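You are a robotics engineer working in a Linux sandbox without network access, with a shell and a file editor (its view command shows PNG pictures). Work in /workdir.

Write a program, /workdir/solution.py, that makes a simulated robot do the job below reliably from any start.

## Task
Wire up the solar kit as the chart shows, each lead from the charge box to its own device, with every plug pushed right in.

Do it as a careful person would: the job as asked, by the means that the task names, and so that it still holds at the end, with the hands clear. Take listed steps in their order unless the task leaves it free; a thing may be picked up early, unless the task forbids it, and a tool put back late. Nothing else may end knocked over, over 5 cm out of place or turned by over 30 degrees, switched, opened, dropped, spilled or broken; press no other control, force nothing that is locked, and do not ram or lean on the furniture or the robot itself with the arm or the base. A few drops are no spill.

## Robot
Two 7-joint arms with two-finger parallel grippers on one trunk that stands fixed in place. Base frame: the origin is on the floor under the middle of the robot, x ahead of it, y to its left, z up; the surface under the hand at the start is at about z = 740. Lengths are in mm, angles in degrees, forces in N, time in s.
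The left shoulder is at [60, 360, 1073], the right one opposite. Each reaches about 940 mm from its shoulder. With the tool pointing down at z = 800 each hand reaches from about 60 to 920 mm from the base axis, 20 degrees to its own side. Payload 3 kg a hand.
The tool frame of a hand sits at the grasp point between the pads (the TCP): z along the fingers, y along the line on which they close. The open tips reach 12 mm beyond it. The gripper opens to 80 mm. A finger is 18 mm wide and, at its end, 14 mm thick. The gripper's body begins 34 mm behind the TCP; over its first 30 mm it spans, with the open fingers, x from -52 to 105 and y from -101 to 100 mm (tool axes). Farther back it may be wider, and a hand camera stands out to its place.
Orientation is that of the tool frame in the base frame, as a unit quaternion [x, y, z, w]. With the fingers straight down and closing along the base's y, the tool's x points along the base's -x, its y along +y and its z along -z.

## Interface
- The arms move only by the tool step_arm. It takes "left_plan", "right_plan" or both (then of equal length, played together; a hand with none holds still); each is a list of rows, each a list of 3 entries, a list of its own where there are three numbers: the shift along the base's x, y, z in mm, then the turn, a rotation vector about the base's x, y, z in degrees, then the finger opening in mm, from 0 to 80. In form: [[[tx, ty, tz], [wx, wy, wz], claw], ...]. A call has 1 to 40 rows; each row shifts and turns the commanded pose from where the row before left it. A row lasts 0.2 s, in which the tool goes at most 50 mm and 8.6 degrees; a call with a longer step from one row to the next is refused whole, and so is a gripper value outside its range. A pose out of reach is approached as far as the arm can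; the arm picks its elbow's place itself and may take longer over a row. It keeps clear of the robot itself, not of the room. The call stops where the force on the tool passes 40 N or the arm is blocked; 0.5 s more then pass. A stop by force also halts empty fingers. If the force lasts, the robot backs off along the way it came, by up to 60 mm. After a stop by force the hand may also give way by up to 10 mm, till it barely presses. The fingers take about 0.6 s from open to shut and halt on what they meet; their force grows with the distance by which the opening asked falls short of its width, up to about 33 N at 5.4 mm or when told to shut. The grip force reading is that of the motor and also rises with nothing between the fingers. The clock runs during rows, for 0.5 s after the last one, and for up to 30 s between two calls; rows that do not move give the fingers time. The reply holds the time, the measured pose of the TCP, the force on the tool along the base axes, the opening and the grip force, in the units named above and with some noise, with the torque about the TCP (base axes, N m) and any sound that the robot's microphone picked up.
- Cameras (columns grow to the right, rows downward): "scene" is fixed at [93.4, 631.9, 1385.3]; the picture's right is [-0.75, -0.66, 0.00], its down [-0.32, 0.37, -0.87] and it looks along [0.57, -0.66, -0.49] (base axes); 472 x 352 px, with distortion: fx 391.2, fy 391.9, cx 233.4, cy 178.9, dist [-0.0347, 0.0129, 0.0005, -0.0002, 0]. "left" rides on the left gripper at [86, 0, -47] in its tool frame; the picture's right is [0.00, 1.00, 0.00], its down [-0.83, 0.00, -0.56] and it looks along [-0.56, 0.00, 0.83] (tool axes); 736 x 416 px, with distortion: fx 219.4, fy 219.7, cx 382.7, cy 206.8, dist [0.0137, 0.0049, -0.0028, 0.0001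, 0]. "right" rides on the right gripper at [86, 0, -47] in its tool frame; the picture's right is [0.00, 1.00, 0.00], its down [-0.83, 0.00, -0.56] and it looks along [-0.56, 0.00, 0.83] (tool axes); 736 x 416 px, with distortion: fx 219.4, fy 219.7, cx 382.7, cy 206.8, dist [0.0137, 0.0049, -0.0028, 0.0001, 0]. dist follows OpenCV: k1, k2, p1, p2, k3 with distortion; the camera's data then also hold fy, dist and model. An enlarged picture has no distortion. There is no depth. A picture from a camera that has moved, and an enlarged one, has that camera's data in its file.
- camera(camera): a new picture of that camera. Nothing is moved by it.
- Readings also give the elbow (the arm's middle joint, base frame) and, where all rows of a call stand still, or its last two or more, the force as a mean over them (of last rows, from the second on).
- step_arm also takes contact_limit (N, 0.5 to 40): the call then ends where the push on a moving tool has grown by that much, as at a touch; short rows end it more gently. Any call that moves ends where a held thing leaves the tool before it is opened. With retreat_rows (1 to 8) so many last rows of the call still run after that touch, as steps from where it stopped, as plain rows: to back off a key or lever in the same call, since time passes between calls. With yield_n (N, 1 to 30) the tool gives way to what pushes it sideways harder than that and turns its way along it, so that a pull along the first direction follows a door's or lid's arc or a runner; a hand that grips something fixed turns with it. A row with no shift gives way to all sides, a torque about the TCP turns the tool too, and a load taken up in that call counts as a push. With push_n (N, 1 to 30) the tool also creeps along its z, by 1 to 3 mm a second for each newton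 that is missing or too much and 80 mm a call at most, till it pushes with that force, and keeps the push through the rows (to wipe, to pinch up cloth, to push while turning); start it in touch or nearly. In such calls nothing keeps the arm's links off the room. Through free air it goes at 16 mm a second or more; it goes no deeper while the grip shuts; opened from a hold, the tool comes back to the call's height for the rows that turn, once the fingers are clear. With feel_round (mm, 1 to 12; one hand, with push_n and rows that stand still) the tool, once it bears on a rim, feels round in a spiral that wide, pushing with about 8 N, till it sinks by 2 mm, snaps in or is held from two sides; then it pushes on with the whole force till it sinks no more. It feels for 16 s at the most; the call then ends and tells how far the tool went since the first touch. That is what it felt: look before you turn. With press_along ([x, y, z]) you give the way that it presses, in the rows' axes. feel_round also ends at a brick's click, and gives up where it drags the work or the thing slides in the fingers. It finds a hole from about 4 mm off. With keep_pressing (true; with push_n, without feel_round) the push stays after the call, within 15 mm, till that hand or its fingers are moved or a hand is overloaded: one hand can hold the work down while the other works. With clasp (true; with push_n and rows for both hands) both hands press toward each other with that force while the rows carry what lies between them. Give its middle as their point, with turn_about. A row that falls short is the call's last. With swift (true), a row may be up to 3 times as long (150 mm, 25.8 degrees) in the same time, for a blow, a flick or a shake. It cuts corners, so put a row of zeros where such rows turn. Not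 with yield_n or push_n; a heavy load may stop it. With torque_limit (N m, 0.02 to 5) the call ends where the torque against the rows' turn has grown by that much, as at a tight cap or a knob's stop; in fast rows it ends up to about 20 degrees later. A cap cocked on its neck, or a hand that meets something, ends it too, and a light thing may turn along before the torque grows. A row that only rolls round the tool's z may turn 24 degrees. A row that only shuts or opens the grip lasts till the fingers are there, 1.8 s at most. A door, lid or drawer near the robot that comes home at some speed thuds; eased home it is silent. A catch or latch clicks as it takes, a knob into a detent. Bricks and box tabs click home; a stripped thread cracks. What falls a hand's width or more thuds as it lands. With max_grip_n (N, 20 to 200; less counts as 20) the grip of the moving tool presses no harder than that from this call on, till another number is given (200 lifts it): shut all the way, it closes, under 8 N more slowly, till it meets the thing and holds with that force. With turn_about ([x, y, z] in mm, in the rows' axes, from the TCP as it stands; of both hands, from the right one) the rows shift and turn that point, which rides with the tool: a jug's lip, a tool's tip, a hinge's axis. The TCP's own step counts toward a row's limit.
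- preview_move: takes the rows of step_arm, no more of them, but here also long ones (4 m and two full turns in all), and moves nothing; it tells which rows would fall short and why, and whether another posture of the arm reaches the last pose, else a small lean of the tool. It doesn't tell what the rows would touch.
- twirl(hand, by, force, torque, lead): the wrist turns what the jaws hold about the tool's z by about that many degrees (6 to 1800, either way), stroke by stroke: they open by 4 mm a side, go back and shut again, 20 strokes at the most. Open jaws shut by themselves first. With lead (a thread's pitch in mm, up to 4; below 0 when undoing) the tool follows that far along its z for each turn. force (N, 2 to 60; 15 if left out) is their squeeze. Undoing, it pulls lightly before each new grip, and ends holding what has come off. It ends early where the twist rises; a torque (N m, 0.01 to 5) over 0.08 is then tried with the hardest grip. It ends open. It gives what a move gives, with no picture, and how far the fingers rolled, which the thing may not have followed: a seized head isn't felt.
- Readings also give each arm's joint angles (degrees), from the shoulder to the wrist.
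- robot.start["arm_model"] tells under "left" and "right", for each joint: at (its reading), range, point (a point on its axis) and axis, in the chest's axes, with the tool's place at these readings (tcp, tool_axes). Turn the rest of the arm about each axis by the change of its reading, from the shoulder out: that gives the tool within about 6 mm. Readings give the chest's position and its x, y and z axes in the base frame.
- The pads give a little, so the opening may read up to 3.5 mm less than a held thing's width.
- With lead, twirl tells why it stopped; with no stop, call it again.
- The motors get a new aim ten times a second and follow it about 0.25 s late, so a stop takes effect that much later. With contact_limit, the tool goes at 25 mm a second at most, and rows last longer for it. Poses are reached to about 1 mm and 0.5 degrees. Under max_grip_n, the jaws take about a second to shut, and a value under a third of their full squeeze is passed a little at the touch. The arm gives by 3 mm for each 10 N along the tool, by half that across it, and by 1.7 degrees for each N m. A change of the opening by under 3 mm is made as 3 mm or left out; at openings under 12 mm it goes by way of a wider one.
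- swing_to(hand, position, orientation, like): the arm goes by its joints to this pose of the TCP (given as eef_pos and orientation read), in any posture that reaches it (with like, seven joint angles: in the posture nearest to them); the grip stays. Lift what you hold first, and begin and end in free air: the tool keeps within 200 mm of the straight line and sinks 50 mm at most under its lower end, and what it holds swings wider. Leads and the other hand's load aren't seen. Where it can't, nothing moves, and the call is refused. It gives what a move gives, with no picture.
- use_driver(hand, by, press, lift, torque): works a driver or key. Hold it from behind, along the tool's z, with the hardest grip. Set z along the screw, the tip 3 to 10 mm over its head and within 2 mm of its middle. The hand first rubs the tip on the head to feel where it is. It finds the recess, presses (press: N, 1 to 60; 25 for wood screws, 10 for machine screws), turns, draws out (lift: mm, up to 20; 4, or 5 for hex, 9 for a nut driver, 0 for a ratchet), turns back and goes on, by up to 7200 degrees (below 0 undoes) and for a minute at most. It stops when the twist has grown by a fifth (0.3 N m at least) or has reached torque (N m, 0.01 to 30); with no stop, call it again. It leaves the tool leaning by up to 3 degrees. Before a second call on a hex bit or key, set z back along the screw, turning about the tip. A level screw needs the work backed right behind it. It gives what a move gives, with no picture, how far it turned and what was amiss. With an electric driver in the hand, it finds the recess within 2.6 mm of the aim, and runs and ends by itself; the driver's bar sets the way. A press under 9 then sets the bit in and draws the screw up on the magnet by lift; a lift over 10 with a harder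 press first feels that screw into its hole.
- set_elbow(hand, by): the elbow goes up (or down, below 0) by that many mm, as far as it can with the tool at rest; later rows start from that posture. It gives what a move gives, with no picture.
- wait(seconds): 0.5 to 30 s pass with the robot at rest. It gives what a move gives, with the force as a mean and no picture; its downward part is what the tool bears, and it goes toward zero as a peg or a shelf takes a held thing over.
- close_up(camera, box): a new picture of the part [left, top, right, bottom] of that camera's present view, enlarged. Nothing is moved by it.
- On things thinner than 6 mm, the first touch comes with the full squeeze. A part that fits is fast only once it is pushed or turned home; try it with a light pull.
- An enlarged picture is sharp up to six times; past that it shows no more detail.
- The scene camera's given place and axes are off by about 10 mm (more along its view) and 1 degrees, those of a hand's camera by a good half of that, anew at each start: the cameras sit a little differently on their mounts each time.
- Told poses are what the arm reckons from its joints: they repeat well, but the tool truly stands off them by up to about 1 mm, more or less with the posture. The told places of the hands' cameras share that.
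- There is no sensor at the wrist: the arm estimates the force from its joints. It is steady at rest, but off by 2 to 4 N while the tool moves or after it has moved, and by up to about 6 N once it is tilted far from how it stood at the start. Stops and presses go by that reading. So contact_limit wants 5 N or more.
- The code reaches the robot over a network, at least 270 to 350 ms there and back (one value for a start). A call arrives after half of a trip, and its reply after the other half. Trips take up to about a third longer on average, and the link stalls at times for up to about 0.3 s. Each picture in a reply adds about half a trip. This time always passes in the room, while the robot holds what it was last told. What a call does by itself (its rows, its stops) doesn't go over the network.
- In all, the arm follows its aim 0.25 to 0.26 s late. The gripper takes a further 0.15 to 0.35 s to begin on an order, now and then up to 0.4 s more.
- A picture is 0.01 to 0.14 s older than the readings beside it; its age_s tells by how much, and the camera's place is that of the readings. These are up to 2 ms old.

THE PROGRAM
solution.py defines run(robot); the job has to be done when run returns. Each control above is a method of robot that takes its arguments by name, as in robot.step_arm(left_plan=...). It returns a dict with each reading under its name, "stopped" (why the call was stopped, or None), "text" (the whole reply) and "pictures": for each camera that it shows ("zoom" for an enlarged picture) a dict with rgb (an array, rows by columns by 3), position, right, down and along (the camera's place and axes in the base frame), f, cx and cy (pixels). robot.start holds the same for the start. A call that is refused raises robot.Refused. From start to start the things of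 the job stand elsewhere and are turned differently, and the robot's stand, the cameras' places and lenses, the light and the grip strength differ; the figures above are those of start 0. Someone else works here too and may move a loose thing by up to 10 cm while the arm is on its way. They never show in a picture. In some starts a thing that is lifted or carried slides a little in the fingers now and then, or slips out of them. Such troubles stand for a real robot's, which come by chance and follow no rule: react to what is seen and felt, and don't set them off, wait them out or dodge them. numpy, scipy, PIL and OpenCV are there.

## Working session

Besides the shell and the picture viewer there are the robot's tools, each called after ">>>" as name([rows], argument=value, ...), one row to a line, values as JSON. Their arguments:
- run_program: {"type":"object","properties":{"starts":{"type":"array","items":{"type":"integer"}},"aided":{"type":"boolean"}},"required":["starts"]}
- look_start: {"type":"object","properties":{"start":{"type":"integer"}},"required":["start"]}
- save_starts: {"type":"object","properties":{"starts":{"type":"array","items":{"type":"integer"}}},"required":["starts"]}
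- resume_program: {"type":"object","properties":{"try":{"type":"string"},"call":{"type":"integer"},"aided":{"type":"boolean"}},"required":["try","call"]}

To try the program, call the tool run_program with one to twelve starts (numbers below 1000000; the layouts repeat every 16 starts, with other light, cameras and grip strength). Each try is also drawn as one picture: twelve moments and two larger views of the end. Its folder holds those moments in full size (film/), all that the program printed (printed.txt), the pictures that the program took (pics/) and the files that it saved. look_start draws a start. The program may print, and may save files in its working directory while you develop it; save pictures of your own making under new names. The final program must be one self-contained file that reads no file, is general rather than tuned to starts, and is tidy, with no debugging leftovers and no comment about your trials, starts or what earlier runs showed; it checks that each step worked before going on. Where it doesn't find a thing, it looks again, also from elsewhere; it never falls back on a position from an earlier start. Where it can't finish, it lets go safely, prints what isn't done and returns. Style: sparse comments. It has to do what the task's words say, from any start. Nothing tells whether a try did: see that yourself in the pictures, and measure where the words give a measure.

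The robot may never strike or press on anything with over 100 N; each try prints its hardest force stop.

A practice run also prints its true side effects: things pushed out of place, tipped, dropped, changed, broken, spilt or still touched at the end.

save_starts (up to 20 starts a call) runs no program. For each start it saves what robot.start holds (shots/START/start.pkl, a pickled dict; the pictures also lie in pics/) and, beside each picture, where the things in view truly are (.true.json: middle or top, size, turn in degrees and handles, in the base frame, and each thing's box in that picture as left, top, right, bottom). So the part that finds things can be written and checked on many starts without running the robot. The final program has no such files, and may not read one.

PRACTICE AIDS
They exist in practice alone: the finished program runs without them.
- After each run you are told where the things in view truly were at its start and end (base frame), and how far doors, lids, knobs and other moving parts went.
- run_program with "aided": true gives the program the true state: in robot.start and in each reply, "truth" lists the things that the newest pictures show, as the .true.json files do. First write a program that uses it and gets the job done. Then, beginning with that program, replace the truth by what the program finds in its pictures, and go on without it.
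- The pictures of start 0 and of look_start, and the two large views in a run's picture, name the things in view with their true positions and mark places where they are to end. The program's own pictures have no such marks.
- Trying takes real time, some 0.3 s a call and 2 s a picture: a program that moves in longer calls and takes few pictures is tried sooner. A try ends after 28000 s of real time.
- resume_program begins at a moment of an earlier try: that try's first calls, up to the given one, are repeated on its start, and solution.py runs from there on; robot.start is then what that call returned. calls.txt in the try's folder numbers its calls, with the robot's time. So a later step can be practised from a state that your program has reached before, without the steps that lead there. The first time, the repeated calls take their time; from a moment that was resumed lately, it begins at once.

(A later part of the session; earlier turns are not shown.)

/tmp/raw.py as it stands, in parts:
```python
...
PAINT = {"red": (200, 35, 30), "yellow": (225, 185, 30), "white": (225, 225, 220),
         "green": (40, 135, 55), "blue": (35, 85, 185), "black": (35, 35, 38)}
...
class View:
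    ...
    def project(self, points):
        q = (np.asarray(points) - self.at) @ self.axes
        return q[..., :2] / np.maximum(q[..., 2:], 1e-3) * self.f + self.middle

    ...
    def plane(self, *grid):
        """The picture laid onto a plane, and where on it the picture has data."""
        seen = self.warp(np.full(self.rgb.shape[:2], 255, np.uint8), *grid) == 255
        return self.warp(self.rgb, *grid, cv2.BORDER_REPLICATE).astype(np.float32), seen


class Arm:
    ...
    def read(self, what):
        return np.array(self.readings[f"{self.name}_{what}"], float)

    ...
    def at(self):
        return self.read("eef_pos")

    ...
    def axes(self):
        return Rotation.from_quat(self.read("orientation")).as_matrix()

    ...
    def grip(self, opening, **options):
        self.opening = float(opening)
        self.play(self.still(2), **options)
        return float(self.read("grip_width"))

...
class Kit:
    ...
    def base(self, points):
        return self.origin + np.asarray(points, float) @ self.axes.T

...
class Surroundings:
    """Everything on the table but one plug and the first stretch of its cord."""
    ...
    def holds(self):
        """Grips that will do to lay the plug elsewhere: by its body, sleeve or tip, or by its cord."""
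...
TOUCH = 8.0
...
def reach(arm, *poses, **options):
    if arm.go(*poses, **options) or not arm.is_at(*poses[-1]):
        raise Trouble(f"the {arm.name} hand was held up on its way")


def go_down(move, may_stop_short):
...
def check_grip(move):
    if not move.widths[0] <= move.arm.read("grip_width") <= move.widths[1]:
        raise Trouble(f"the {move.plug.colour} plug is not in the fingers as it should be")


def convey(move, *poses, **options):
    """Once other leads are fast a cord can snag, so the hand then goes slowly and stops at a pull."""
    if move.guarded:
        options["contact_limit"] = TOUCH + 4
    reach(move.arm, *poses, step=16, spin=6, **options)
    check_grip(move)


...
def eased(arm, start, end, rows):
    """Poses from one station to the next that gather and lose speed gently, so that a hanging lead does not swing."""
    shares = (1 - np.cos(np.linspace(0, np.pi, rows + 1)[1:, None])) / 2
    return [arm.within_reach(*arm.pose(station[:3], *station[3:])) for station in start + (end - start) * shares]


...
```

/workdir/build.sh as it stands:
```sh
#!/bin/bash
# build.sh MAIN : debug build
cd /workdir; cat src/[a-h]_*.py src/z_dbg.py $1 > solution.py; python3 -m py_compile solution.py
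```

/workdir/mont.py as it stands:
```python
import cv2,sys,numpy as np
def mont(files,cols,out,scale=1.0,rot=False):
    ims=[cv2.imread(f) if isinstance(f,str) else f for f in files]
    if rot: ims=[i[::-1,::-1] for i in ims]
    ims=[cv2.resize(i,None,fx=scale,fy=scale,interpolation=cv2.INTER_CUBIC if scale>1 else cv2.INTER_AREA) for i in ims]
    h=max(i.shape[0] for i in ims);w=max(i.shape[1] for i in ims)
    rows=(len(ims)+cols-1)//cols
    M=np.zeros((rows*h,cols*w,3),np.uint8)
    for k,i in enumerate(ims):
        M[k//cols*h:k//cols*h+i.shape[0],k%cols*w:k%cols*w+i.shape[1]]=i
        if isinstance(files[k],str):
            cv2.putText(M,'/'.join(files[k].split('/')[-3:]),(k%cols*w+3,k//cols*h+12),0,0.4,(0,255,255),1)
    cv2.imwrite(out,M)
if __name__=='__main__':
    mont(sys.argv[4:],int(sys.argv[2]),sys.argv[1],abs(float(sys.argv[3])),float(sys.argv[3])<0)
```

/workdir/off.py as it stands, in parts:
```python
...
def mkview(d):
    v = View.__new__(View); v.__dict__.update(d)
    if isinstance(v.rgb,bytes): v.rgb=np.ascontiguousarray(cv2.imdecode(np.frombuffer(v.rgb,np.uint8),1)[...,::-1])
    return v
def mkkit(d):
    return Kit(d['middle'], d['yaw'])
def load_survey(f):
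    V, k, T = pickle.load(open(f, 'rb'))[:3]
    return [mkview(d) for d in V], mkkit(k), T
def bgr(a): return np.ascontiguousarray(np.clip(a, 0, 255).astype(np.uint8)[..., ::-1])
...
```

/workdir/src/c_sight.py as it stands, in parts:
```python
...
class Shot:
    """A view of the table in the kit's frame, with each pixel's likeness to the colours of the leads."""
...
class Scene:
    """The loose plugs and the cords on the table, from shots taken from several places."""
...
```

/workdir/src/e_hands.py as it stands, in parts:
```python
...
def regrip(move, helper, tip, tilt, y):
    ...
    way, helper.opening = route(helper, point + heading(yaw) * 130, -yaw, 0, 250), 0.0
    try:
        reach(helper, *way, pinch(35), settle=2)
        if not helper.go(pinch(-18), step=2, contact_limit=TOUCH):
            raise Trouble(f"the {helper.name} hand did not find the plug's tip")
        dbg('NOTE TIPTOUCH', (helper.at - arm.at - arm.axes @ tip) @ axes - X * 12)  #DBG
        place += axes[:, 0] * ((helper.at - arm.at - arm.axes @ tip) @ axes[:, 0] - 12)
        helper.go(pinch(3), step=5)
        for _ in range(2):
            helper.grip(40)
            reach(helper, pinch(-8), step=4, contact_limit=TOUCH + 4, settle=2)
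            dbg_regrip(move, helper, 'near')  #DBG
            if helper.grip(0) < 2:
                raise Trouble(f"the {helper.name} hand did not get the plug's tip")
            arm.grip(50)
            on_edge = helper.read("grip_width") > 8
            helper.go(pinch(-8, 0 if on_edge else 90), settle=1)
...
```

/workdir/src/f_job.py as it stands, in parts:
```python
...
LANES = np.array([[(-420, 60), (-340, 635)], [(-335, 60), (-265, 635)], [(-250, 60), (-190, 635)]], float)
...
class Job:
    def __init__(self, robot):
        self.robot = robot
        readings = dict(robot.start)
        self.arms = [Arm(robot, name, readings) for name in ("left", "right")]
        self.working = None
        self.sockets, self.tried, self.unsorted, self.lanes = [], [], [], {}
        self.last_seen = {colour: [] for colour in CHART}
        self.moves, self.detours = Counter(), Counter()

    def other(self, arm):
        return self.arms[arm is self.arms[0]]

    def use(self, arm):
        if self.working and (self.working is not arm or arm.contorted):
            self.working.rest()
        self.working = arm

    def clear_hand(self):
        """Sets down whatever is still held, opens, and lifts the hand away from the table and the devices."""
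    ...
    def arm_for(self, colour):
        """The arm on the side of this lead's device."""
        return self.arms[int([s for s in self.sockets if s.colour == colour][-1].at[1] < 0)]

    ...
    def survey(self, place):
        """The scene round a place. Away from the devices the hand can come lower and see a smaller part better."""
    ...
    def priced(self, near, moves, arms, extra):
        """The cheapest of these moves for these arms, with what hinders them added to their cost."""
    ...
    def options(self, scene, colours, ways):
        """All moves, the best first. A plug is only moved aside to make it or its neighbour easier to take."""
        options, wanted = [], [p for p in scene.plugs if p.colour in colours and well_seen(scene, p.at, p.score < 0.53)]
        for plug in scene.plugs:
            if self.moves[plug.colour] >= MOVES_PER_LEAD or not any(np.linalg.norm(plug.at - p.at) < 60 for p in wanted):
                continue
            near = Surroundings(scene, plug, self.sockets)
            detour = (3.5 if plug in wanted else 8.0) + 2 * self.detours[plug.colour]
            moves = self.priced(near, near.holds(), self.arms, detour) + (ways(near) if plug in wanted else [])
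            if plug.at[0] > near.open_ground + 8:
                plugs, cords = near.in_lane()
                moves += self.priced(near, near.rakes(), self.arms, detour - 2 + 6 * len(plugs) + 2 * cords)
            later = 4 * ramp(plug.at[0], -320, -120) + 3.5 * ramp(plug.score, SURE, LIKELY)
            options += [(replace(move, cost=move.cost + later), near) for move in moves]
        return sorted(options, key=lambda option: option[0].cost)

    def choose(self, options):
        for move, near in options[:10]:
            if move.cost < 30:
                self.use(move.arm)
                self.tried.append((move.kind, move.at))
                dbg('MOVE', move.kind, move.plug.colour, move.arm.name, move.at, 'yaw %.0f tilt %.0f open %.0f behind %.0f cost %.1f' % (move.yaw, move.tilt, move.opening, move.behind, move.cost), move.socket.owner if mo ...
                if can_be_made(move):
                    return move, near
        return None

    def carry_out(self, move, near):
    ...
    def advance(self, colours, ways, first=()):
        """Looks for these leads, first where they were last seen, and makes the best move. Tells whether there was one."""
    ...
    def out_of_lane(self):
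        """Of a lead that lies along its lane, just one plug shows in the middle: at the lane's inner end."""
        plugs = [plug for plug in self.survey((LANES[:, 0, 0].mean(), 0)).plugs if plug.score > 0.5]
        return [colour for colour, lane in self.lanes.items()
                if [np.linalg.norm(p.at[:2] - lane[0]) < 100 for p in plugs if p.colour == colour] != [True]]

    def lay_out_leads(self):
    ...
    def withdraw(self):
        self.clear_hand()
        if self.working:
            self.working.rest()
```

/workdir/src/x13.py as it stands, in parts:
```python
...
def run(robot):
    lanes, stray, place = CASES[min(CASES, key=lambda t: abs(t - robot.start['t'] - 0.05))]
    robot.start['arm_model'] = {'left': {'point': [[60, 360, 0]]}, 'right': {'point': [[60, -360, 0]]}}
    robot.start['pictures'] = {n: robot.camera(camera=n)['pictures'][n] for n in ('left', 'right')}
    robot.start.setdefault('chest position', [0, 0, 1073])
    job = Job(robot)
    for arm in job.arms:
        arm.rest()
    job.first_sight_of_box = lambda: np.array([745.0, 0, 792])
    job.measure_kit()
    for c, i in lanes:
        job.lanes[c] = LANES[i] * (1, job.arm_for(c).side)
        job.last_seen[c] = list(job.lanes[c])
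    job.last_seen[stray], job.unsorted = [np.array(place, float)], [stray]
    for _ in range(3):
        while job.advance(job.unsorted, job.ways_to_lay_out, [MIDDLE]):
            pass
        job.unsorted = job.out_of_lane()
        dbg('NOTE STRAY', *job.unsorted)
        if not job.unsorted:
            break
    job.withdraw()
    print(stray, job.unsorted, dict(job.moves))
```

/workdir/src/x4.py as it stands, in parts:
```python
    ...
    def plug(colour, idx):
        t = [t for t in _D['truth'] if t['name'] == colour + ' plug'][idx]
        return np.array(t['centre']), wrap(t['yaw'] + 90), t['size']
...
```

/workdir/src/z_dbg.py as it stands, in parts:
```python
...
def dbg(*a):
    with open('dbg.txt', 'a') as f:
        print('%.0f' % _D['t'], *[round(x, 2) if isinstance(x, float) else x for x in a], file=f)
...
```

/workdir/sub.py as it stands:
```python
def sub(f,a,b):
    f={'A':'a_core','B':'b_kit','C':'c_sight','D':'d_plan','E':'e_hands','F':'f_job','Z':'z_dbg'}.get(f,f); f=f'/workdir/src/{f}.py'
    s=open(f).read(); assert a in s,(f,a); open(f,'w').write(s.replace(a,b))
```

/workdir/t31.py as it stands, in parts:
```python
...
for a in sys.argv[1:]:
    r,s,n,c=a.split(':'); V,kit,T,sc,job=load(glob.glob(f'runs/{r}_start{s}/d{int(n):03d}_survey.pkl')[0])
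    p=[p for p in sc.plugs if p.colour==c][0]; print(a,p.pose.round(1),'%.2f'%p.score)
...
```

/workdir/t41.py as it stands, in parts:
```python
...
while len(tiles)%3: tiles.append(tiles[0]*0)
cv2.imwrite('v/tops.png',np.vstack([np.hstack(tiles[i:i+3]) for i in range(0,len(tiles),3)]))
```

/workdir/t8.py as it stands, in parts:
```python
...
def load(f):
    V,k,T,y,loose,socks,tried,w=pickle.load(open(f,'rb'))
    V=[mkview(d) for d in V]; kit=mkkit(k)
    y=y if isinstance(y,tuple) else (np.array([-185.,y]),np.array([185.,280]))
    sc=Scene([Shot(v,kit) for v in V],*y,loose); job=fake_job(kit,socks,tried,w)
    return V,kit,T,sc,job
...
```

```bash
cd /workdir; python3 brief.py '035*'; cat > t42.py <<'EOF'
# top views of debug surveys: t42.py run:start:n ...   or  t42.py RUN_start (all)
from off import *
fs=[]
A=sys.argv[1:]
if ':' not in A[0]: A=[f"{A[0][:3]}:{A[0].split('start')[1]}:{int(f[-14:-11])}" for f in sorted(glob.glob(f'runs/{A[0]}/d*survey.pkl'))]
for a in A:
    r,s,n=a.split(':')
    D=pickle.load(open(f'runs/{r}_start{s}/d{int(n):03d}_survey.pkl','rb')); v=mkview(D[0][2]); kit=mkkit(D[1]); m=D[3][0]; k=.62
    im=bgr(v.plane(kit.base([m[0]+190,m[1]+300,3]),-kit.axes[:,1]/k,-kit.axes[:,0]/k,(int(390*k),int(600*k)))[0])
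    cv2.putText(im,f'{s}:{n} @{m[0]:.0f},{m[1]:.0f}',(5,im.shape[0]-6),0,.5,(255,255,255),2); fs.append(im)
while len(fs)%4: fs.append(fs[0]*0)
cv2.imwrite('v/tops.png',np.vstack([np.hstack(fs[i:i+4]) for i in range(0,len(fs),4)]))
EOF
python3 t42.py 035_start184
```

```text
035_start184 @-300,-540 #2 O red r(-291,-536|-55)b-8 c3 #3 O red l(-172,-73|255)b0 c3 STRAY black #5 O bla r(-228,6|-61)b0 c2 STRAY red @-190,540 @-370,0 @-185,300 @-185,-300 @-275,-540 #12 O red r(-331,-498|313)b-8 c3 #13 O red l(-154,-116|278)b0 c4 STRAY black  
```

View /workdir/v/tops.png

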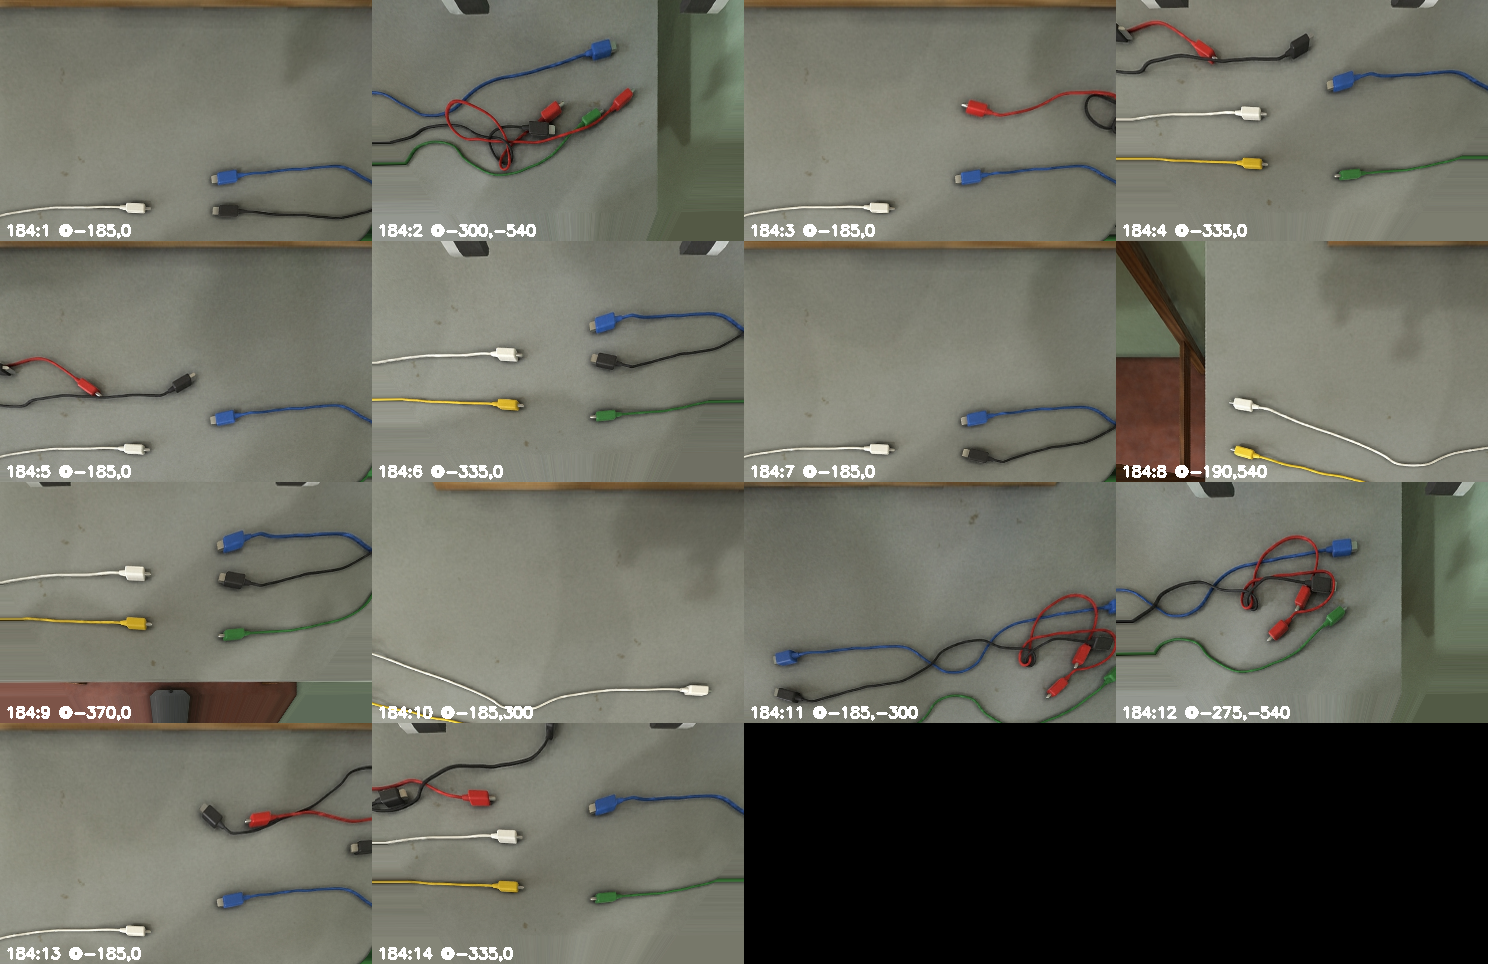

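```bash
cd /workdir; grep -n "def convey" -A9 src/e_hands.py; grep -n "def lay_out" -A12 src/e_hands.py; grep -n "convey(" src/*.py; sed -n '/def carry_out/,/def advance/p' src/f_job.py
```

```text
43:def convey(move, *poses, **options):
44-    """Once other leads are fast a cord can snag, so the hand then goes slowly and stops at a pull."""
45-    if move.guarded:
46-        options["contact_limit"] = TOUCH + 4
47-    reach(move.arm, *poses, step=16, spin=6, **options)
48-    check_grip(move)
49-
50-
51-def pick_up(move, near, height):
52-    """Grips the plug, slides it out from under any cord and lifts it. Returns its tip in the tool's frame."""
129:def lay_out(move):
130-    arm, stations = move.arm, way_to_lane(move)
131-    reach(arm, arm.pose(stations[0, :3], *stations[0, 3:]), step=14)
132-    for start, end, rows in zip(stations, stations[1:], (30, 30, 38)):
133-        reach(arm, *eased(arm, start, end, rows))
134-        check_grip(move)
135-    arm.go(*(arm.pose(station[:3], *station[3:]) for station in stations[4:]), contact_limit=TOUCH)
136-    arm.grip(arm.read("grip_width") + 9)
137-
138-
139-def draw_out(move, near):
140-    arm = move.arm
141-    go_down(move, 9.0)
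src/e_hands.py:43:def convey(move, *poses, **options):
src/e_hands.py:69:    convey(move, *(arm.pose(p, move.yaw, move.tilt) for p in stations))
src/e_hands.py:74:    convey(move, *route(move.arm, at, yaw, move.tilt, height))
src/e_hands.py:164:    convey(move, *route(arm, point, yaw, 0, point[2]))
src/x11.py:13:    convey(move, *route(arm, point, yaw, 0, point[2]))
    def carry_out(self, move, near):
        colour, move.guarded = move.plug.colour, any(s.filled for s in self.sockets)
        if move.kind == "draw out":
            draw_out(move, near)
            return
        tip = pick_up(move, near, 100 if move.socket else carrying_height(move))
        if move.kind == "lay out":
            lay_out(move)
            self.last_seen[colour] = list(move.lane)
            if move.arm is self.arm_for(colour):
                self.unsorted.remove(colour)
                self.lanes[colour] = move.lane
            return
        if not (move.socket and self.connect(move, tip)):
            lay_down(move, near.resting_places(move, self.arm_for(colour)))

    def connect(self, move, tip):
        """Plugs in what is held. A plug that sits badly in the fingers, or will not go in, is gripped anew."""
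        helper, tilt = self.other(move.arm), move.tilt + move.plug.sag
        for again in (False, True):
            dbg_force(self, move, helper, tip, tilt); tip, tilt = _D.pop('grip', (tip, tilt))  #DBG
            if again or rolled(move) or tilt < move.socket.tilt - 3:
                dbg('NOTE REGRIP', 'edge' if rolled(move) else 'again' if again else 'askew')  #DBG
                tip, tilt = regrip(move, helper, tip, tilt, 80 * self.arm_for(move.plug.colour).side)
            carry(move, move.socket.at, 0, 110)
            plug_in(move, tip, tilt)
            if move.socket.filled:
                return True
        return False

    def make(self, move, near):
        colour, move.arm.heard = move.plug.colour, ""
        self.moves[colour] += 1
        self.detours[colour] = self.detours[colour] + 1 if move.kind in ("lay aside", "draw out") else 0
        self.last_seen[colour] = [p for p in self.last_seen[colour] if np.linalg.norm(p - move.plug.at[:2]) > 1]
        try:
            self.carry_out(move, near)
        except (Trouble, self.robot.Refused) as trouble:
            print(f"could not {move.kind} the {colour} lead this time: {trouble}")
            dbg('TROUBLE', trouble)  #DBG
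        if not (move.socket and move.socket.filled):
            self.last_seen[colour].append(move.arm.place[:2])
        self.clear_hand()
        if "pop" in move.arm.heard:
            self.check_sockets()

    def advance(self, colours, ways, first=()):
```

```bash
cd /workdir && python3 - <<'EOF'
from sub import sub
sub('E','''def convey(move, *poses, **options):
    """Once other leads are fast a cord can snag, so the hand then goes slowly and stops at a pull."""
    if move.guarded:
        options["contact_limit"] = TOUCH + 4
    reach(move.arm, *poses, step=16, spin=6, **options)
''','''def convey(move, *poses, step=16, spin=6):
    """While other leads are fast a cord can snag, so the hand then goes slowly and stops at a pull."""
    guard = {"contact_limit": TOUCH + 4} if move.guarded else {}
    reach(move.arm, *poses, step=step, spin=spin, **guard)
''')
sub('E','''        reach(arm, *eased(arm, start, end, rows))
        check_grip(move)
''','''        convey(move, *eased(arm, start, end, rows), step=40, spin=8)
''')
sub('F','''        self.sockets, self.tried, self.unsorted, self.lanes = [], [], [], {}
''','''        self.sockets, self.tried, self.unsorted = [], [], []
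        self.lanes, self.last_laid = {}, {}
''')
sub('F','''        colour, move.guarded = move.plug.colour, any(s.filled for s in self.sockets)
''','''        colour = move.plug.colour
''')
sub('F','''                self.lanes[colour] = move.lane
''','''                self.lanes[colour], self.last_laid[move.arm] = move.lane, colour
''')
sub('F','''    def make(self, move, near):
        colour, move.arm.heard = move.plug.colour, ""
''','''    def hold_down(self, arm):
        """Holds the lead that this arm laid last by its outer plug, so that one hitched to it can be drawn off."""
        colour = self.last_laid[arm]
        self.use(arm)
        scene = self.survey(self.lanes[colour][1])
        ends = [Surroundings(scene, p, self.sockets) for p in scene.plugs if p.colour == colour and abs(p.at[1]) > 450]
        choice = self.choose([(move, near) for near in ends for move in self.priced(near, near.holds(), [arm], 0)])
        if choice:
            go_down(choice[0], 5.5)
            arm.grip(0)
            check_grip(choice[0])
            dbg('NOTE HELD')  #DBG
            self.working = None
        self.use(self.other(arm))

    def make(self, move, near):
        colour, helper, move.arm.heard = move.plug.colour, self.other(move.arm), ""
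        hitched = move.kind == "lay out" and move.lane is self.lanes.get(colour) and helper in self.last_laid
        move.guarded = hitched or any(s.filled for s in self.sockets)
''')
sub('F','''        try:
            self.carry_out(move, near)
''','''        try:
            if hitched:
                self.hold_down(helper)
            self.carry_out(move, near)
''')
sub('F','''        self.clear_hand()
        if "pop" in''','''        self.clear_hand()
        if hitched:
            self.use(helper)
            self.clear_hand()
        if "pop" in''')
sub('F','''        return sorted(options, key=lambda option: option[0].cost)
''','''        return options
''')
sub('F','''options[:10]''','''sorted(options, key=lambda option: option[0].cost)[:10]''')
sub('F','''"""All moves, the best first. A plug''','''"""All moves that there are. A plug''')
sub('F','''        for _ in range(3):
            while self.advance(self.unsorted''','''        for _ in range(4):
            while self.advance(self.unsorted''')
s=open('src/x13.py').read()
s=s.replace("        job.last_seen[c] = list(job.lanes[c])\n","        job.last_seen[c] = list(job.lanes[c]); job.last_laid[job.arm_for(c)] = c\n").replace('range(3)','range(2)')
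open('src/x13.py','w').write(s)
EOF
sed -n '/def choose/,/def carry_out/p' src/f_job.py; ./build.sh src/x13.py
```

```text
    def choose(self, options):
        for move, near in sorted(options, key=lambda option: option[0].cost)[:10]:
            if move.cost < 30:
                self.use(move.arm)
                self.tried.append((move.kind, move.at))
                dbg('MOVE', move.kind, move.plug.colour, move.arm.name, move.at, 'yaw %.0f tilt %.0f open %.0f behind %.0f cost %.1f' % (move.yaw, move.tilt, move.opening, move.behind, move.cost), move.socket.owner if move.socket else '')  #DBG
                if can_be_made(move):
                    return move, near
        return None

    def carry_out(self, move, near):
```

>>> resume_program(try="034_start184", call=175)

```text
start 184: the program ran to its end; ended at 999 s after 201 calls; force stops 0; side effects: none; picture: runs/036_start184/film.png
truly, at the start (base frame, mm): yellow lead middle [571.0, -316.0, 743.0]; yellow plug middle [495.0, -180.0, 747.0], turned 23.0 degrees; yellow plug middle [526.0, -167.0, 747.0], turned 23.0 degrees; red lead middle [623.0, 208.0, 744.0]; red plug middle [640.0, 52.0, 748.0], turned -171.0 degrees; red plug middle [669.0, 61.0, 747.0], turned -168.0 degrees; white lead middle [673.0, -329.0, 743.0]; white plug middle [630.0, -182.0, 747.0], turned 14.0 degrees; white plug middle [663.0, -174.0, 747.0], turned 14.0 degrees; green lead middle [542.0, 68.0, 744.0]; green plug middle [435.0, -46.0, 747.0], turned 143.0 degrees; green plug middle [463.0, -66.0, 747.0], turned 143.0 degrees; black lead middle [640.0, 135.0, 743.0]; black plug middle [625.0, -20.0, 746.0], turned -180.0 degrees; black plug middle [659.0, -19.0, 746.0], turned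 -179.0 degrees; blue lead middle [638.0, -240.0, 742.0]
truly, at the end (base frame, mm): yellow lead middle [325.0, 330.0, 743.0]; yellow plug middle [380.0, 603.0, 749.0], turned -16.0 degrees; yellow plug middle [310.0, 51.0, 747.0], turned 176.0 degrees; red lead middle [484.0, -16.0, 747.0]; red plug middle [542.0, 139.0, 747.0], turned -151.0 degrees; red plug middle [520.0, 104.0, 747.0], turned -28.0 degrees; white lead middle [396.0, 333.0, 743.0]; white plug middle [456.0, 605.0, 749.0], turned -13.0 degrees; white plug middle [389.0, 53.0, 747.0], turned 177.0 degrees; green lead middle [338.0, -372.0, 743.0]; green plug middle [293.0, -103.0, 747.0], turned 6.0 degrees; green plug middle [410.0, -620.0, 749.0], turned -138.0 degrees; black lead middle [457.0, -340.0, 749.0]; black plug middle [427.0, -109.0, 749.0], turned -149.0 degrees; black plug middle [444.0, -603.0, 746.0], turned -171.0 degrees; blue lead middle [465.0, -382.0, 743.0]
red [] {'red': 3, 'black': 2}
```

```bash
cd /workdir; python3 brief.py '036*'; python3 t42.py 036_start184; grep -n -A22 "NOTE HELD" runs/036_start184/dbg.txt | cut -c1-150 | sed 's/ q \[[^]]*\]*//' | head -50
```

```text
036_start184 @-300,-540 #2 O red r(-292,-535|-55)b-8 c3 #3 O red l(-163,-65|266)b0 c3 STRAY black red #5 O red l(-245,166|-132)b0 c2 #6 L blu r(-196,-605|-75)b0 c0 HELD @-190,312 #8 O bla l(-204,405|284)b28 c6 #9 O bla r(-148,125|84)b0 c4 @-335,0 STRAY  

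92:674 NOTE HELD
93-682   mv l [-245.6  166.5  115. ] y-132 t-0.2 w 23.8 F [0 2 0] 
94-684   mv l [-245.   167.3   41.1] y-132 t0.3 w 23.8 F [-1  1  0] 
95-686   mv l [-245.   165.7   17.5] y-132 t-0.1 w 23.8 F [-1  2  2] 
96-688   mv l [-245.   165.8   17.4] y-132 t-0.1 w 13.3 F [-1  2  2] 
97-690   mv l [-245.2  166.2   61.9] y-132 t-0.1 w 13.3 F [1 2 0] 
98-691   mv l [-245.2  166.1   61.8] y-132 t-0.1 w 13.3 F [0 2 0] 
99-714   mv l [-244.8  166.8  615.5] y-132 t0.4 w 13.3 F [ 0  2 -3] 
100-734   mv l [-189.8  634.6  615.1] y-84 t-0.4 w 13.3 F [ 0  2 -1] 
101-766   mv l [-256.9  125.3   62. ] y-83 t0.4 w 13.3 F [-1  2  0] 
102-770   mv l [-249.7   59.5   19.3] y-84 t-0.0 w 13.3 F [0 2 3] 
103-772   mv l [-249.7   59.6   19.3] y-84 t-0.0 w 22.1 F [0 2 1] 
104-774   mv l [-250.4   59.8  170.4] y-84 t-0.0 w 22.1 F [ 0  1 -1] 
105-778   mv l [-319.6  579.3  314.1] y0 t-0.1 w 22.1 F [-1  2 -2] 
106-779   mv r [-195.6 -604.2   15.2] y-75 t-0.3 w 17.0 F [ 1 -2 -2] 
107-780   mv r [-195.7 -604.3   16. ] y-75 t-0.3 w 17.0 F [ 1 -1 -2] 
108-782   mv r [-195.7 -604.3   16. ] y-75 t-0.3 w 27.2 F [ 1 -1 -2] 
109-784   mv r [-195.9 -604.6  170.1] y-75 t-0.0 w 27.2 F [ 1  0 -1] 
110-787   mv r [-117.  -123.2  262.4] y-0 t-25.7 w 79.9 F [ 1 -1 -2] 
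111-790   mv r [-202.   137.2  268.3] y-1 t-12.0 w 79.9 F [ 2 -2 -2] 
112-792   mv r [-311.3  -43.5  274.5] y-0 t-0.8 w 79.9 F [ 0 -1 -2] 
113-792 SCENE 7 at -185,0 found 4 of 12 cpu 29 red(-250 63 9|-93) red(-224 308 15|59)?0.45/0.14 whi(-331 83 11|-92) blu(-283 -63 9|97)
114-800   mv r [-316.9 -519.8  314.2] y0 t-0.5 w 79.9 F [-1  0 -1] 
```

View /workdir/v/tops.png

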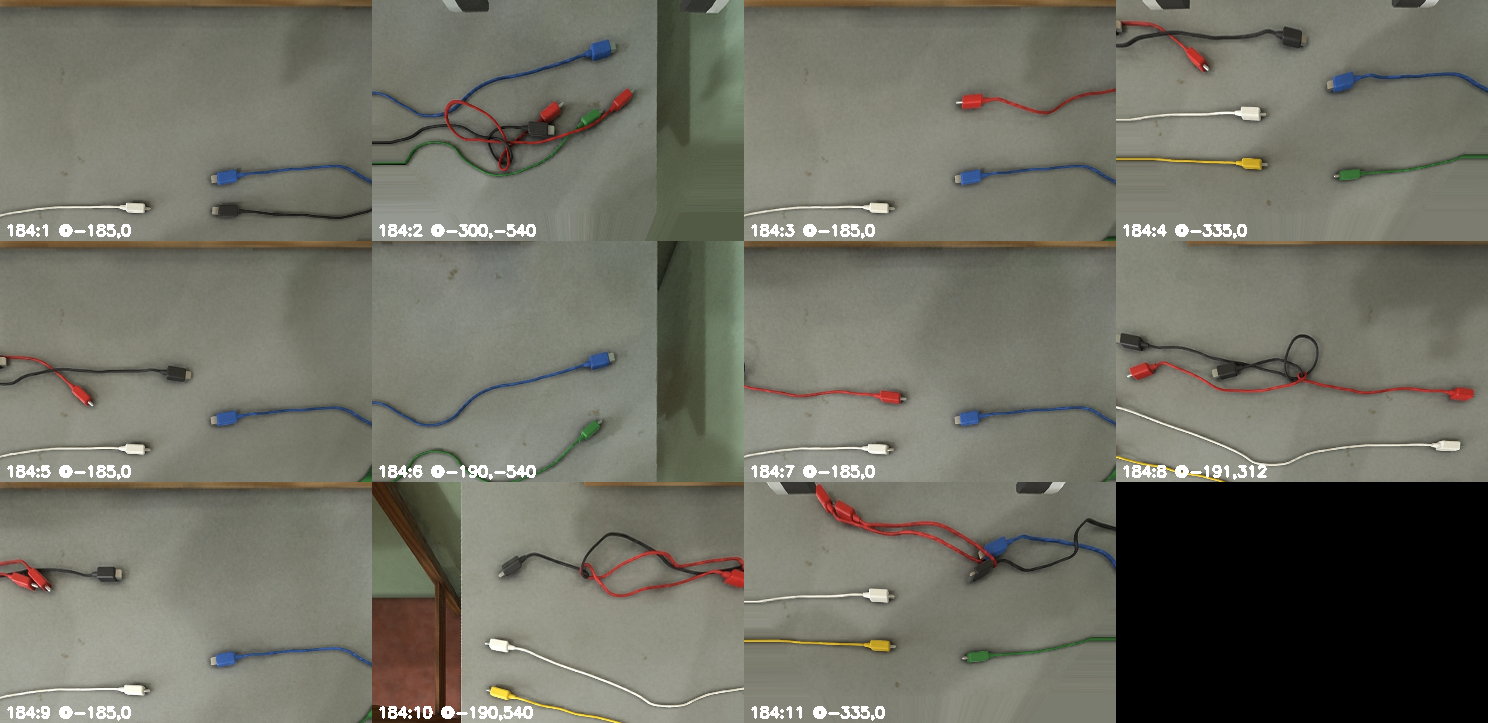

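```bash
cd /workdir; tail -2 runs/036_start184/calls.txt; python3 - <<'EOF'
s=open('src/x13.py').read()
if '999:' not in s:
    s=s.replace("    448: (","    999: ((('yellow', 0), ('green', 0), ('blue', 2), ('white', 1), ('red', 2), ('black', 1)), 'red', (-190, 150)),\n    448: (").replace('range(2)','range(1)')
    s=s.replace("    job.withdraw()\n","    for y in (300, -300):\n        job.use(job.arms[y < 0]); job.survey((-200, y))\n    job.withdraw()\n")
open('src/x13.py','w').write(s)
EOF
./build.sh src/x13.py
```

```text
375 997.6 s step_arm
376 999.1 s set_elbow
```

>>> resume_program(try="036_start184", call=376)

```text
start 184: the program ran to its end; ended at 1255 s after 100 calls; force stops 0; side effects: none; picture: runs/037_start184/film.png
truly, at the start (base frame, mm): yellow lead middle [571.0, -316.0, 743.0]; yellow plug middle [495.0, -180.0, 747.0], turned 23.0 degrees; yellow plug middle [526.0, -167.0, 747.0], turned 23.0 degrees; red lead middle [623.0, 208.0, 744.0]; red plug middle [640.0, 52.0, 748.0], turned -171.0 degrees; red plug middle [669.0, 61.0, 747.0], turned -168.0 degrees; white lead middle [673.0, -329.0, 743.0]; white plug middle [630.0, -182.0, 747.0], turned 14.0 degrees; white plug middle [663.0, -174.0, 747.0], turned 14.0 degrees; green lead middle [542.0, 68.0, 744.0]; green plug middle [435.0, -46.0, 747.0], turned 143.0 degrees; green plug middle [463.0, -66.0, 747.0], turned 143.0 degrees; black lead middle [640.0, 135.0, 743.0]; black plug middle [625.0, -20.0, 746.0], turned -180.0 degrees; black plug middle [659.0, -19.0, 746.0], turned -179.0 degrees; blue lead middle [638.0, -240.0, 742.0]
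truly, at the end (base frame, mm): yellow lead middle [325.0, 330.0, 743.0]; yellow plug middle [380.0, 603.0, 749.0], turned -16.0 degrees; yellow plug middle [310.0, 51.0, 747.0], turned 176.0 degrees; red lead middle [504.0, 289.0, 756.0]; red plug middle [522.0, 527.0, 749.0], turned 68.0 degrees; red plug middle [472.0, 39.0, 753.0], turned -8.0 degrees; white lead middle [396.0, 333.0, 743.0]; white plug middle [456.0, 605.0, 749.0], turned -13.0 degrees; white plug middle [389.0, 53.0, 747.0], turned 177.0 degrees; green lead middle [338.0, -372.0, 743.0]; green plug middle [293.0, -103.0, 747.0], turned 6.0 degrees; green plug middle [410.0, -620.0, 749.0], turned -138.0 degrees; black lead middle [557.0, 365.0, 755.0]; black plug middle [552.0, 377.0, 746.0], turned 10.0 degrees; black plug middle [480.0, 420.0, 746.0], turned -152.0 degrees; blue lead middle [461.0, -365.0, 743.0]
red ['black'] {'red': 1}
```

```bash
cd /workdir; python3 brief.py '037*'; python3 t42.py 037_start184; grep  "SCENE\|MOVE" runs/037_start184/dbg.txt | cut -c1-260
```

```text
037_start184 #1 O red l(-248,48|-91)b0 c1 @-335,0 STRAY black @-200,-300  

1085 SCENE 1 at -185,0 found 3 of 12 cpu 8 red(-248 48 11|-91) whi(-331 83 10|-92) blu(-282 -63 9|96)
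1085 MOVE lay out red left [-247.7   47.7   18.1] yaw -91 tilt 0 open 24 behind 0 cost 1.4 
1102 SCENE 2 at -265,-540 found 2 of 12 cpu 9 gre(-306 -591 10|-48) blu(-195 -606 7|-74)
1222 SCENE 3 at -335,0 found 5 of 12 cpu 12 red(-248 68 13|-99) yel(-410 80 7|-94) whi(-331 82 9|-95) gre(-427 -75 7|97) blu(-283 -64 9|98)
1238 SCENE 4 at -200,300 found 5 of 12 cpu 14 red(-198 557 9|122) red(-249 69 13|-98) whi(-331 83 8|-93) bla(-240 449 7|-63) bla(-168 406 7|100)
1251 SCENE 5 at -200,-300 found 3 of 12 cpu 15 gre(-307 -591 10|-47) blu(-197 -605 7|-75) blu(-280 -64 9|98)
```

View /workdir/v/tops.png

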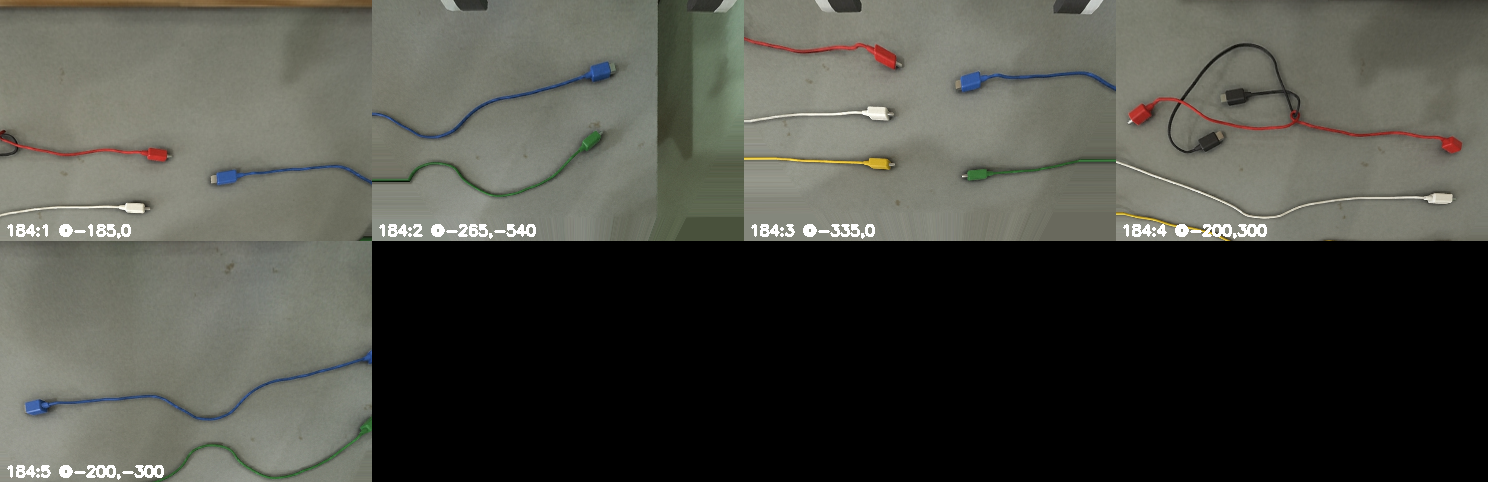

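```bash
cd /workdir; python3 - <<'EOF'
from off import *
rows=[]
for f,c in (('runs/037_start184/d004_survey.pkl',(-214,318,14)),('runs/036_start184/d008_survey.pkl',(-224,310,12))):
    V,kit,T=load_survey(f); t=[]
    for v in V:
        u=v.project(kit.base(c)).astype(int); im=cv2.copyMakeBorder(bgr(v.rgb),60,60,60,60,0)
        t.append(cv2.resize(im[u[1]+30:u[1]+90,u[0]+20:u[0]+100],None,fx=5,fy=5,interpolation=cv2.INTER_CUBIC))
    rows.append(np.hstack(t))
cv2.imwrite('v/a.png',np.vstack(rows))
EOF
```

```text
(no output)
```

View /workdir/v/a.png

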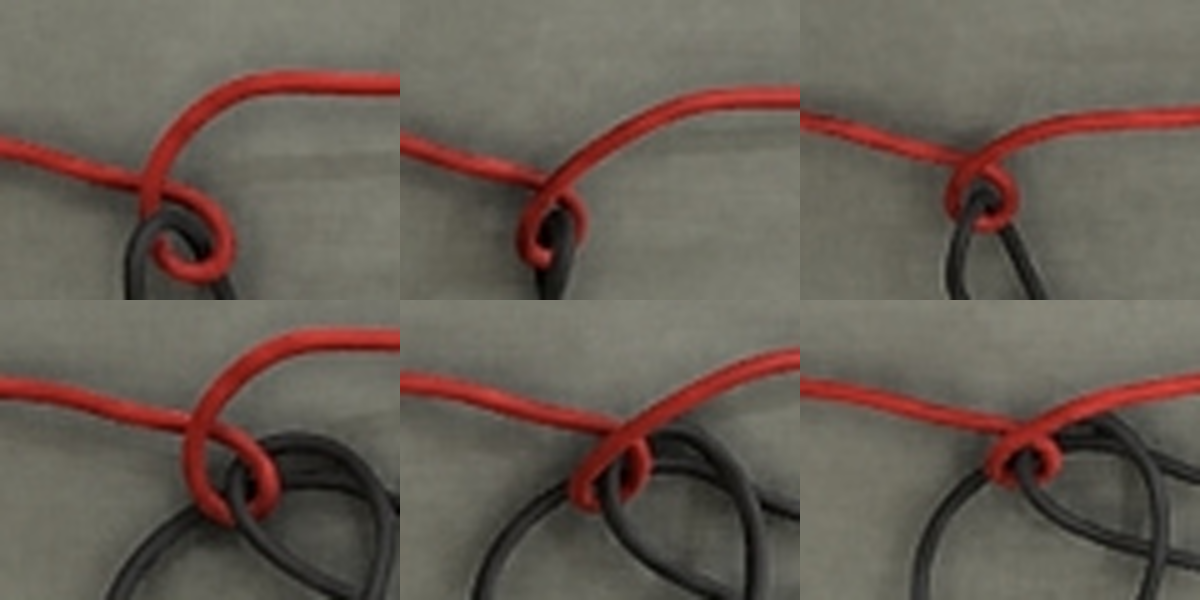

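```bash
cd /workdir; python3 - <<'EOF'
import glob
z=sorted(int(f.split('/')[-1].split('_')[0]) for f in glob.glob('runs/034_start184/pics/*zoom.png'))
c=[l.split() for l in open('runs/034_start184/calls.txt') if 'close_up' in l]
for p in (214,313,341): print(p,c[z.index(p)])
EOF
cat > t43.py <<'EOF'
# cord points on the wrong side in the out_of_lane scenes
from off import *
for d in sorted(glob.glob('runs/0[23]*_start*')):
    try: L=open(d+'/dbg.txt').read().split('\n')
    except: continue
    for i,l in enumerate(L):
        if 'SCENE' in l and 'at -335,0' in l:
            n=int(l.split()[2]); V,k,T,y,loose,socks,tried,w=pickle.load(open(f'{d}/d{n:03d}_survey.pkl','rb')); kit=mkkit(k)
            sc=Scene([Shot(mkview(v),kit) for v in V],*y,loose); side={c:np.sign(a[1]) for c,o,a,f in socks}
            print(d[5:],n,{c[:3]:m for c in PAINT if (m:=int((sc.cords[c][:,1]*side[c]<0).sum()))},L[i+1][-30:] if 'STRAY' in L[i+1] else '')
EOF
python3 t43.py
```

```text
214 ['175', '417.7', 's', 'close_up']
313 ['267', '643.6', 's', 'close_up']
341 ['293', '717.6', 's', 'close_up']
020_start104 7 {'whi': 6, 'bla': 12} 
020_start111 11 {'whi': 12, 'bla': 28} 
020_start80 10 {'whi': 1, 'bla': 13} 
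020_start81 10 {'whi': 29, 'bla': 32} 
020_start82 9 {'whi': 26, 'bla': 12} 
020_start85 10 {'whi': 7, 'bla': 14} 
020_start88 7 {'whi': 4, 'bla': 15} 444 NOTE STRAY green
020_start88 10 {'whi': 3, 'bla': 26} 
020_start91 9 {'whi': 4, 'bla': 35} 
020_start92 12 {'yel': 19, 'whi': 15, 'bla': 8} 574 NOTE STRAY yellow
020_start92 14 {'whi': 13, 'bla': 24} 
020_start94 10 {'whi': 10, 'bla': 10} 
020_start95 12 {'whi': 9, 'bla': 33} 
020_start98 7 {'whi': 3, 'bla': 22} 
025_start108 8 {'whi': 13, 'bla': 5} 456 NOTE STRAY yellow
025_start108 10 {'whi': 9, 'bla': 13} 
025_start114 10 {'whi': 2, 'blu': 21, 'bla': 26} 530 NOTE STRAY blue
025_start114 13 {'whi': 3, 'bla': 29} 
025_start120 18 {'whi': 18, 'bla': 11} 698 NOTE STRAY green red
025_start120 27 {'whi': 9, 'bla': 18} 
025_start127 10 {'whi': 4, 'bla': 23} 520 NOTE STRAY black
025_start127 12 {'whi': 4, 'bla': 20} 
025_start83 9 {'whi': 8, 'bla': 12} 
025_start84 8 {'whi': 5, 'bla': 17} 
025_start86 7 {'whi': 12, 'bla': 17} 
025_start87 9 {'whi': 11, 'bla': 47} 
025_start89 10 {'whi': 3, 'bla': 15} 
025_start90 9 {'whi': 2, 'bla': 10} 
025_start93 7 {'whi': 2, 'bla': 26} 
025_start97 11 {'whi': 19, 'bla': 15} 
032_start128 10 {'whi': 3, 'bla': 33} 
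032_start129 10 {'whi': 2, 'bla': 20} 
032_start130 8 {'whi': 15, 'bla': 13} 
032_start131 9 {'whi': 11, 'bla': 12} 
032_start136 7 {'whi': 19, 'bla': 15} 
032_start137 9 {'whi': 1, 'bla': 15} 
032_start138 9 {'whi': 9, 'bla': 23} 
032_start140 8 {'whi': 18, 'bla': 4} 483 NOTE STRAY yellow white
032_start140 12 {'whi': 18, 'bla': 21} 
032_start143 11 {'whi': 21, 'bla': 28} 
032_start146 8 {'whi': 6, 'bla': 16} 
032_start152 11 {'whi': 4, 'bla': 118} 538 NOTE STRAY red
032_start152 15 {'whi': 10, 'bla': 35} 
032_start168 7 {'whi': 30, 'bla': 16} 
035_start184 4 {'whi': 6, 'bla': 312} 633 NOTE STRAY black
035_start184 6 {'whi': 3, 'bla': 23} 704 NOTE STRAY red
035_start184 14 {'whi': 8, 'bla': 335} 899 NOTE STRAY black
036_start184 4 {'whi': 7, 'bla': 338} 633 NOTE STRAY black red
036_start184 11 {'red': 227, 'whi': 14, 'bla': 30} 989 NOTE STRAY
037_start184 3 {'whi': 3, 'bla': 25} 1222 NOTE STRAY black
```

```bash
cd /workdir && python3 - <<'EOF'
from sub import sub
sub('F','''        """Of a lead that lies along its lane, just one plug shows in the middle: at the lane's inner end."""
        plugs = [plug for plug in self.survey((LANES[:, 0, 0].mean(), 0)).plugs if plug.score > 0.5]
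        return [colour for colour, lane in self.lanes.items()
                if [np.linalg.norm(p.at[:2] - lane[0]) < 100 for p in plugs if p.colour == colour] != [True]]
''','''        """A lead that lies along its lane shows just one plug, at the lane's inner end, and no cord on the far side."""
        scene = self.survey((LANES[:, 0, 0].mean(), 0))
        plugs = [plug for plug in scene.plugs if plug.score > 0.5]
        return [colour for colour, lane in self.lanes.items()
                if [np.linalg.norm(p.at[:2] - lane[0]) < 100 for p in plugs if p.colour == colour] != [True]
                or np.sum(scene.cords[colour][:, 1] * lane[0, 1] < 0) > 80]
''')
s=open('src/x13.py').read()
s=s.replace("    448: (","    644: ((('yellow', 0), ('green', 0), ('black', 1), ('blue', 2), ('white', 1), ('red', 2)), 'black', (-250, 50)),\n    448: (")
open('src/x13.py','w').write(s)
EOF
./build.sh src/x13.py
```

```text
(no output)
```

>>> resume_program(try="034_start184", call=267)

```text
start 184: the program ran to its end; ended at 914 s after 109 calls; force stops 0; side effects: none; picture: runs/038_start184/film.png
truly, at the start (base frame, mm): yellow lead middle [571.0, -316.0, 743.0]; yellow plug middle [495.0, -180.0, 747.0], turned 23.0 degrees; yellow plug middle [526.0, -167.0, 747.0], turned 23.0 degrees; red lead middle [623.0, 208.0, 744.0]; red plug middle [640.0, 52.0, 748.0], turned -171.0 degrees; red plug middle [669.0, 61.0, 747.0], turned -168.0 degrees; white lead middle [673.0, -329.0, 743.0]; white plug middle [630.0, -182.0, 747.0], turned 14.0 degrees; white plug middle [663.0, -174.0, 747.0], turned 14.0 degrees; green lead middle [542.0, 68.0, 744.0]; green plug middle [435.0, -46.0, 747.0], turned 143.0 degrees; green plug middle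 [463.0, -66.0, 747.0], turned 143.0 degrees; black lead middle [640.0, 135.0, 743.0]; black plug middle [625.0, -20.0, 746.0], turned -180.0 degrees; black plug middle [659.0, -19.0, 746.0], turned -179.0 degrees; blue lead middle [638.0, -240.0, 742.0]
truly, at the end (base frame, mm): yellow lead middle [325.0, 330.0, 743.0]; yellow plug middle [380.0, 603.0, 749.0], turned -16.0 degrees; yellow plug middle [310.0, 51.0, 747.0], turned 176.0 degrees; red lead middle [400.0, -582.0, 758.0]; red plug middle [455.0, -593.0, 749.0], turned 126.0 degrees; red plug middle [406.0, -576.0, 747.0], turned 92.0 degrees; white lead middle [396.0, 333.0, 743.0]; white plug middle [456.0, 605.0, 749.0], turned -13.0 degrees; white plug middle [389.0, 53.0, 747.0], turned 177.0 degrees; green lead middle [351.0, -356.0, 743.0]; green plug middle [293.0, -103.0, 747.0], turned 5.0 degrees; green plug middle [398.0, -603.0, 749.0], turned -148.0 degrees; black lead middle [360.0, -371.0, 748.0]; black plug middle [374.0, -605.0, 747.0], turned -159.0 degrees; black plug middle [384.0, -109.0, 749.0], turned 22.0 degrees; blue lead middle [461.0, -366.0, 743.0]
black ['red'] {'black': 1}
```

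```bash
cd /workdir; python3 brief.py '038*'; python3 t42.py 038_start184; grep  "SCENE\|MOVE" runs/038_start184/dbg.txt | cut -c1-260
```

```text
038_start184 @-336,-69 #2 O bla r(-338,-71|86)b0 c0 @-335,0 STRAY red @-200,-300  

724 SCENE 1 at -185,0 found 3 of 12 cpu 7 whi(-332 83 10|-92) blu(-283 -63 9|96) bla(-336 -69 9|87)
735 SCENE 2 at -336,-69 found 5 of 12 cpu 11 yel(-410 80 7|-93) whi(-331 84 9|-94) gre(-427 -74 7|96) blu(-282 -63 9|97) bla(-338 -71 12|86)
735 MOVE lay out black right [-337.9  -70.6   18.7] yaw 86 tilt 0 open 28 behind 0 cost 0.0 
752 SCENE 3 at -190,540 found 2 of 12 cpu 14 yel(-340 632 9|74) whi(-266 634 10|78)
873 SCENE 4 at -335,0 found 5 of 12 cpu 19 yel(-410 81 7|-94) whi(-331 83 9|-95) gre(-427 -73 8|95) blu(-283 -62 9|96) bla(-337 -78 9|50)
897 SCENE 5 at -200,300 found 1 of 12 cpu 19 whi(-331 84 8|-95)
907 SCENE 6 at -200,-300 found 6 of 12 cpu 23 red(-313 -547 7|-176) red(-264 -564 9|35) gre(-322 -573 9|127)?0.73/0.03 blu(-197 -606 6|-76) blu(-281 -64 8|98) bla(-334 -81 10|53)
```

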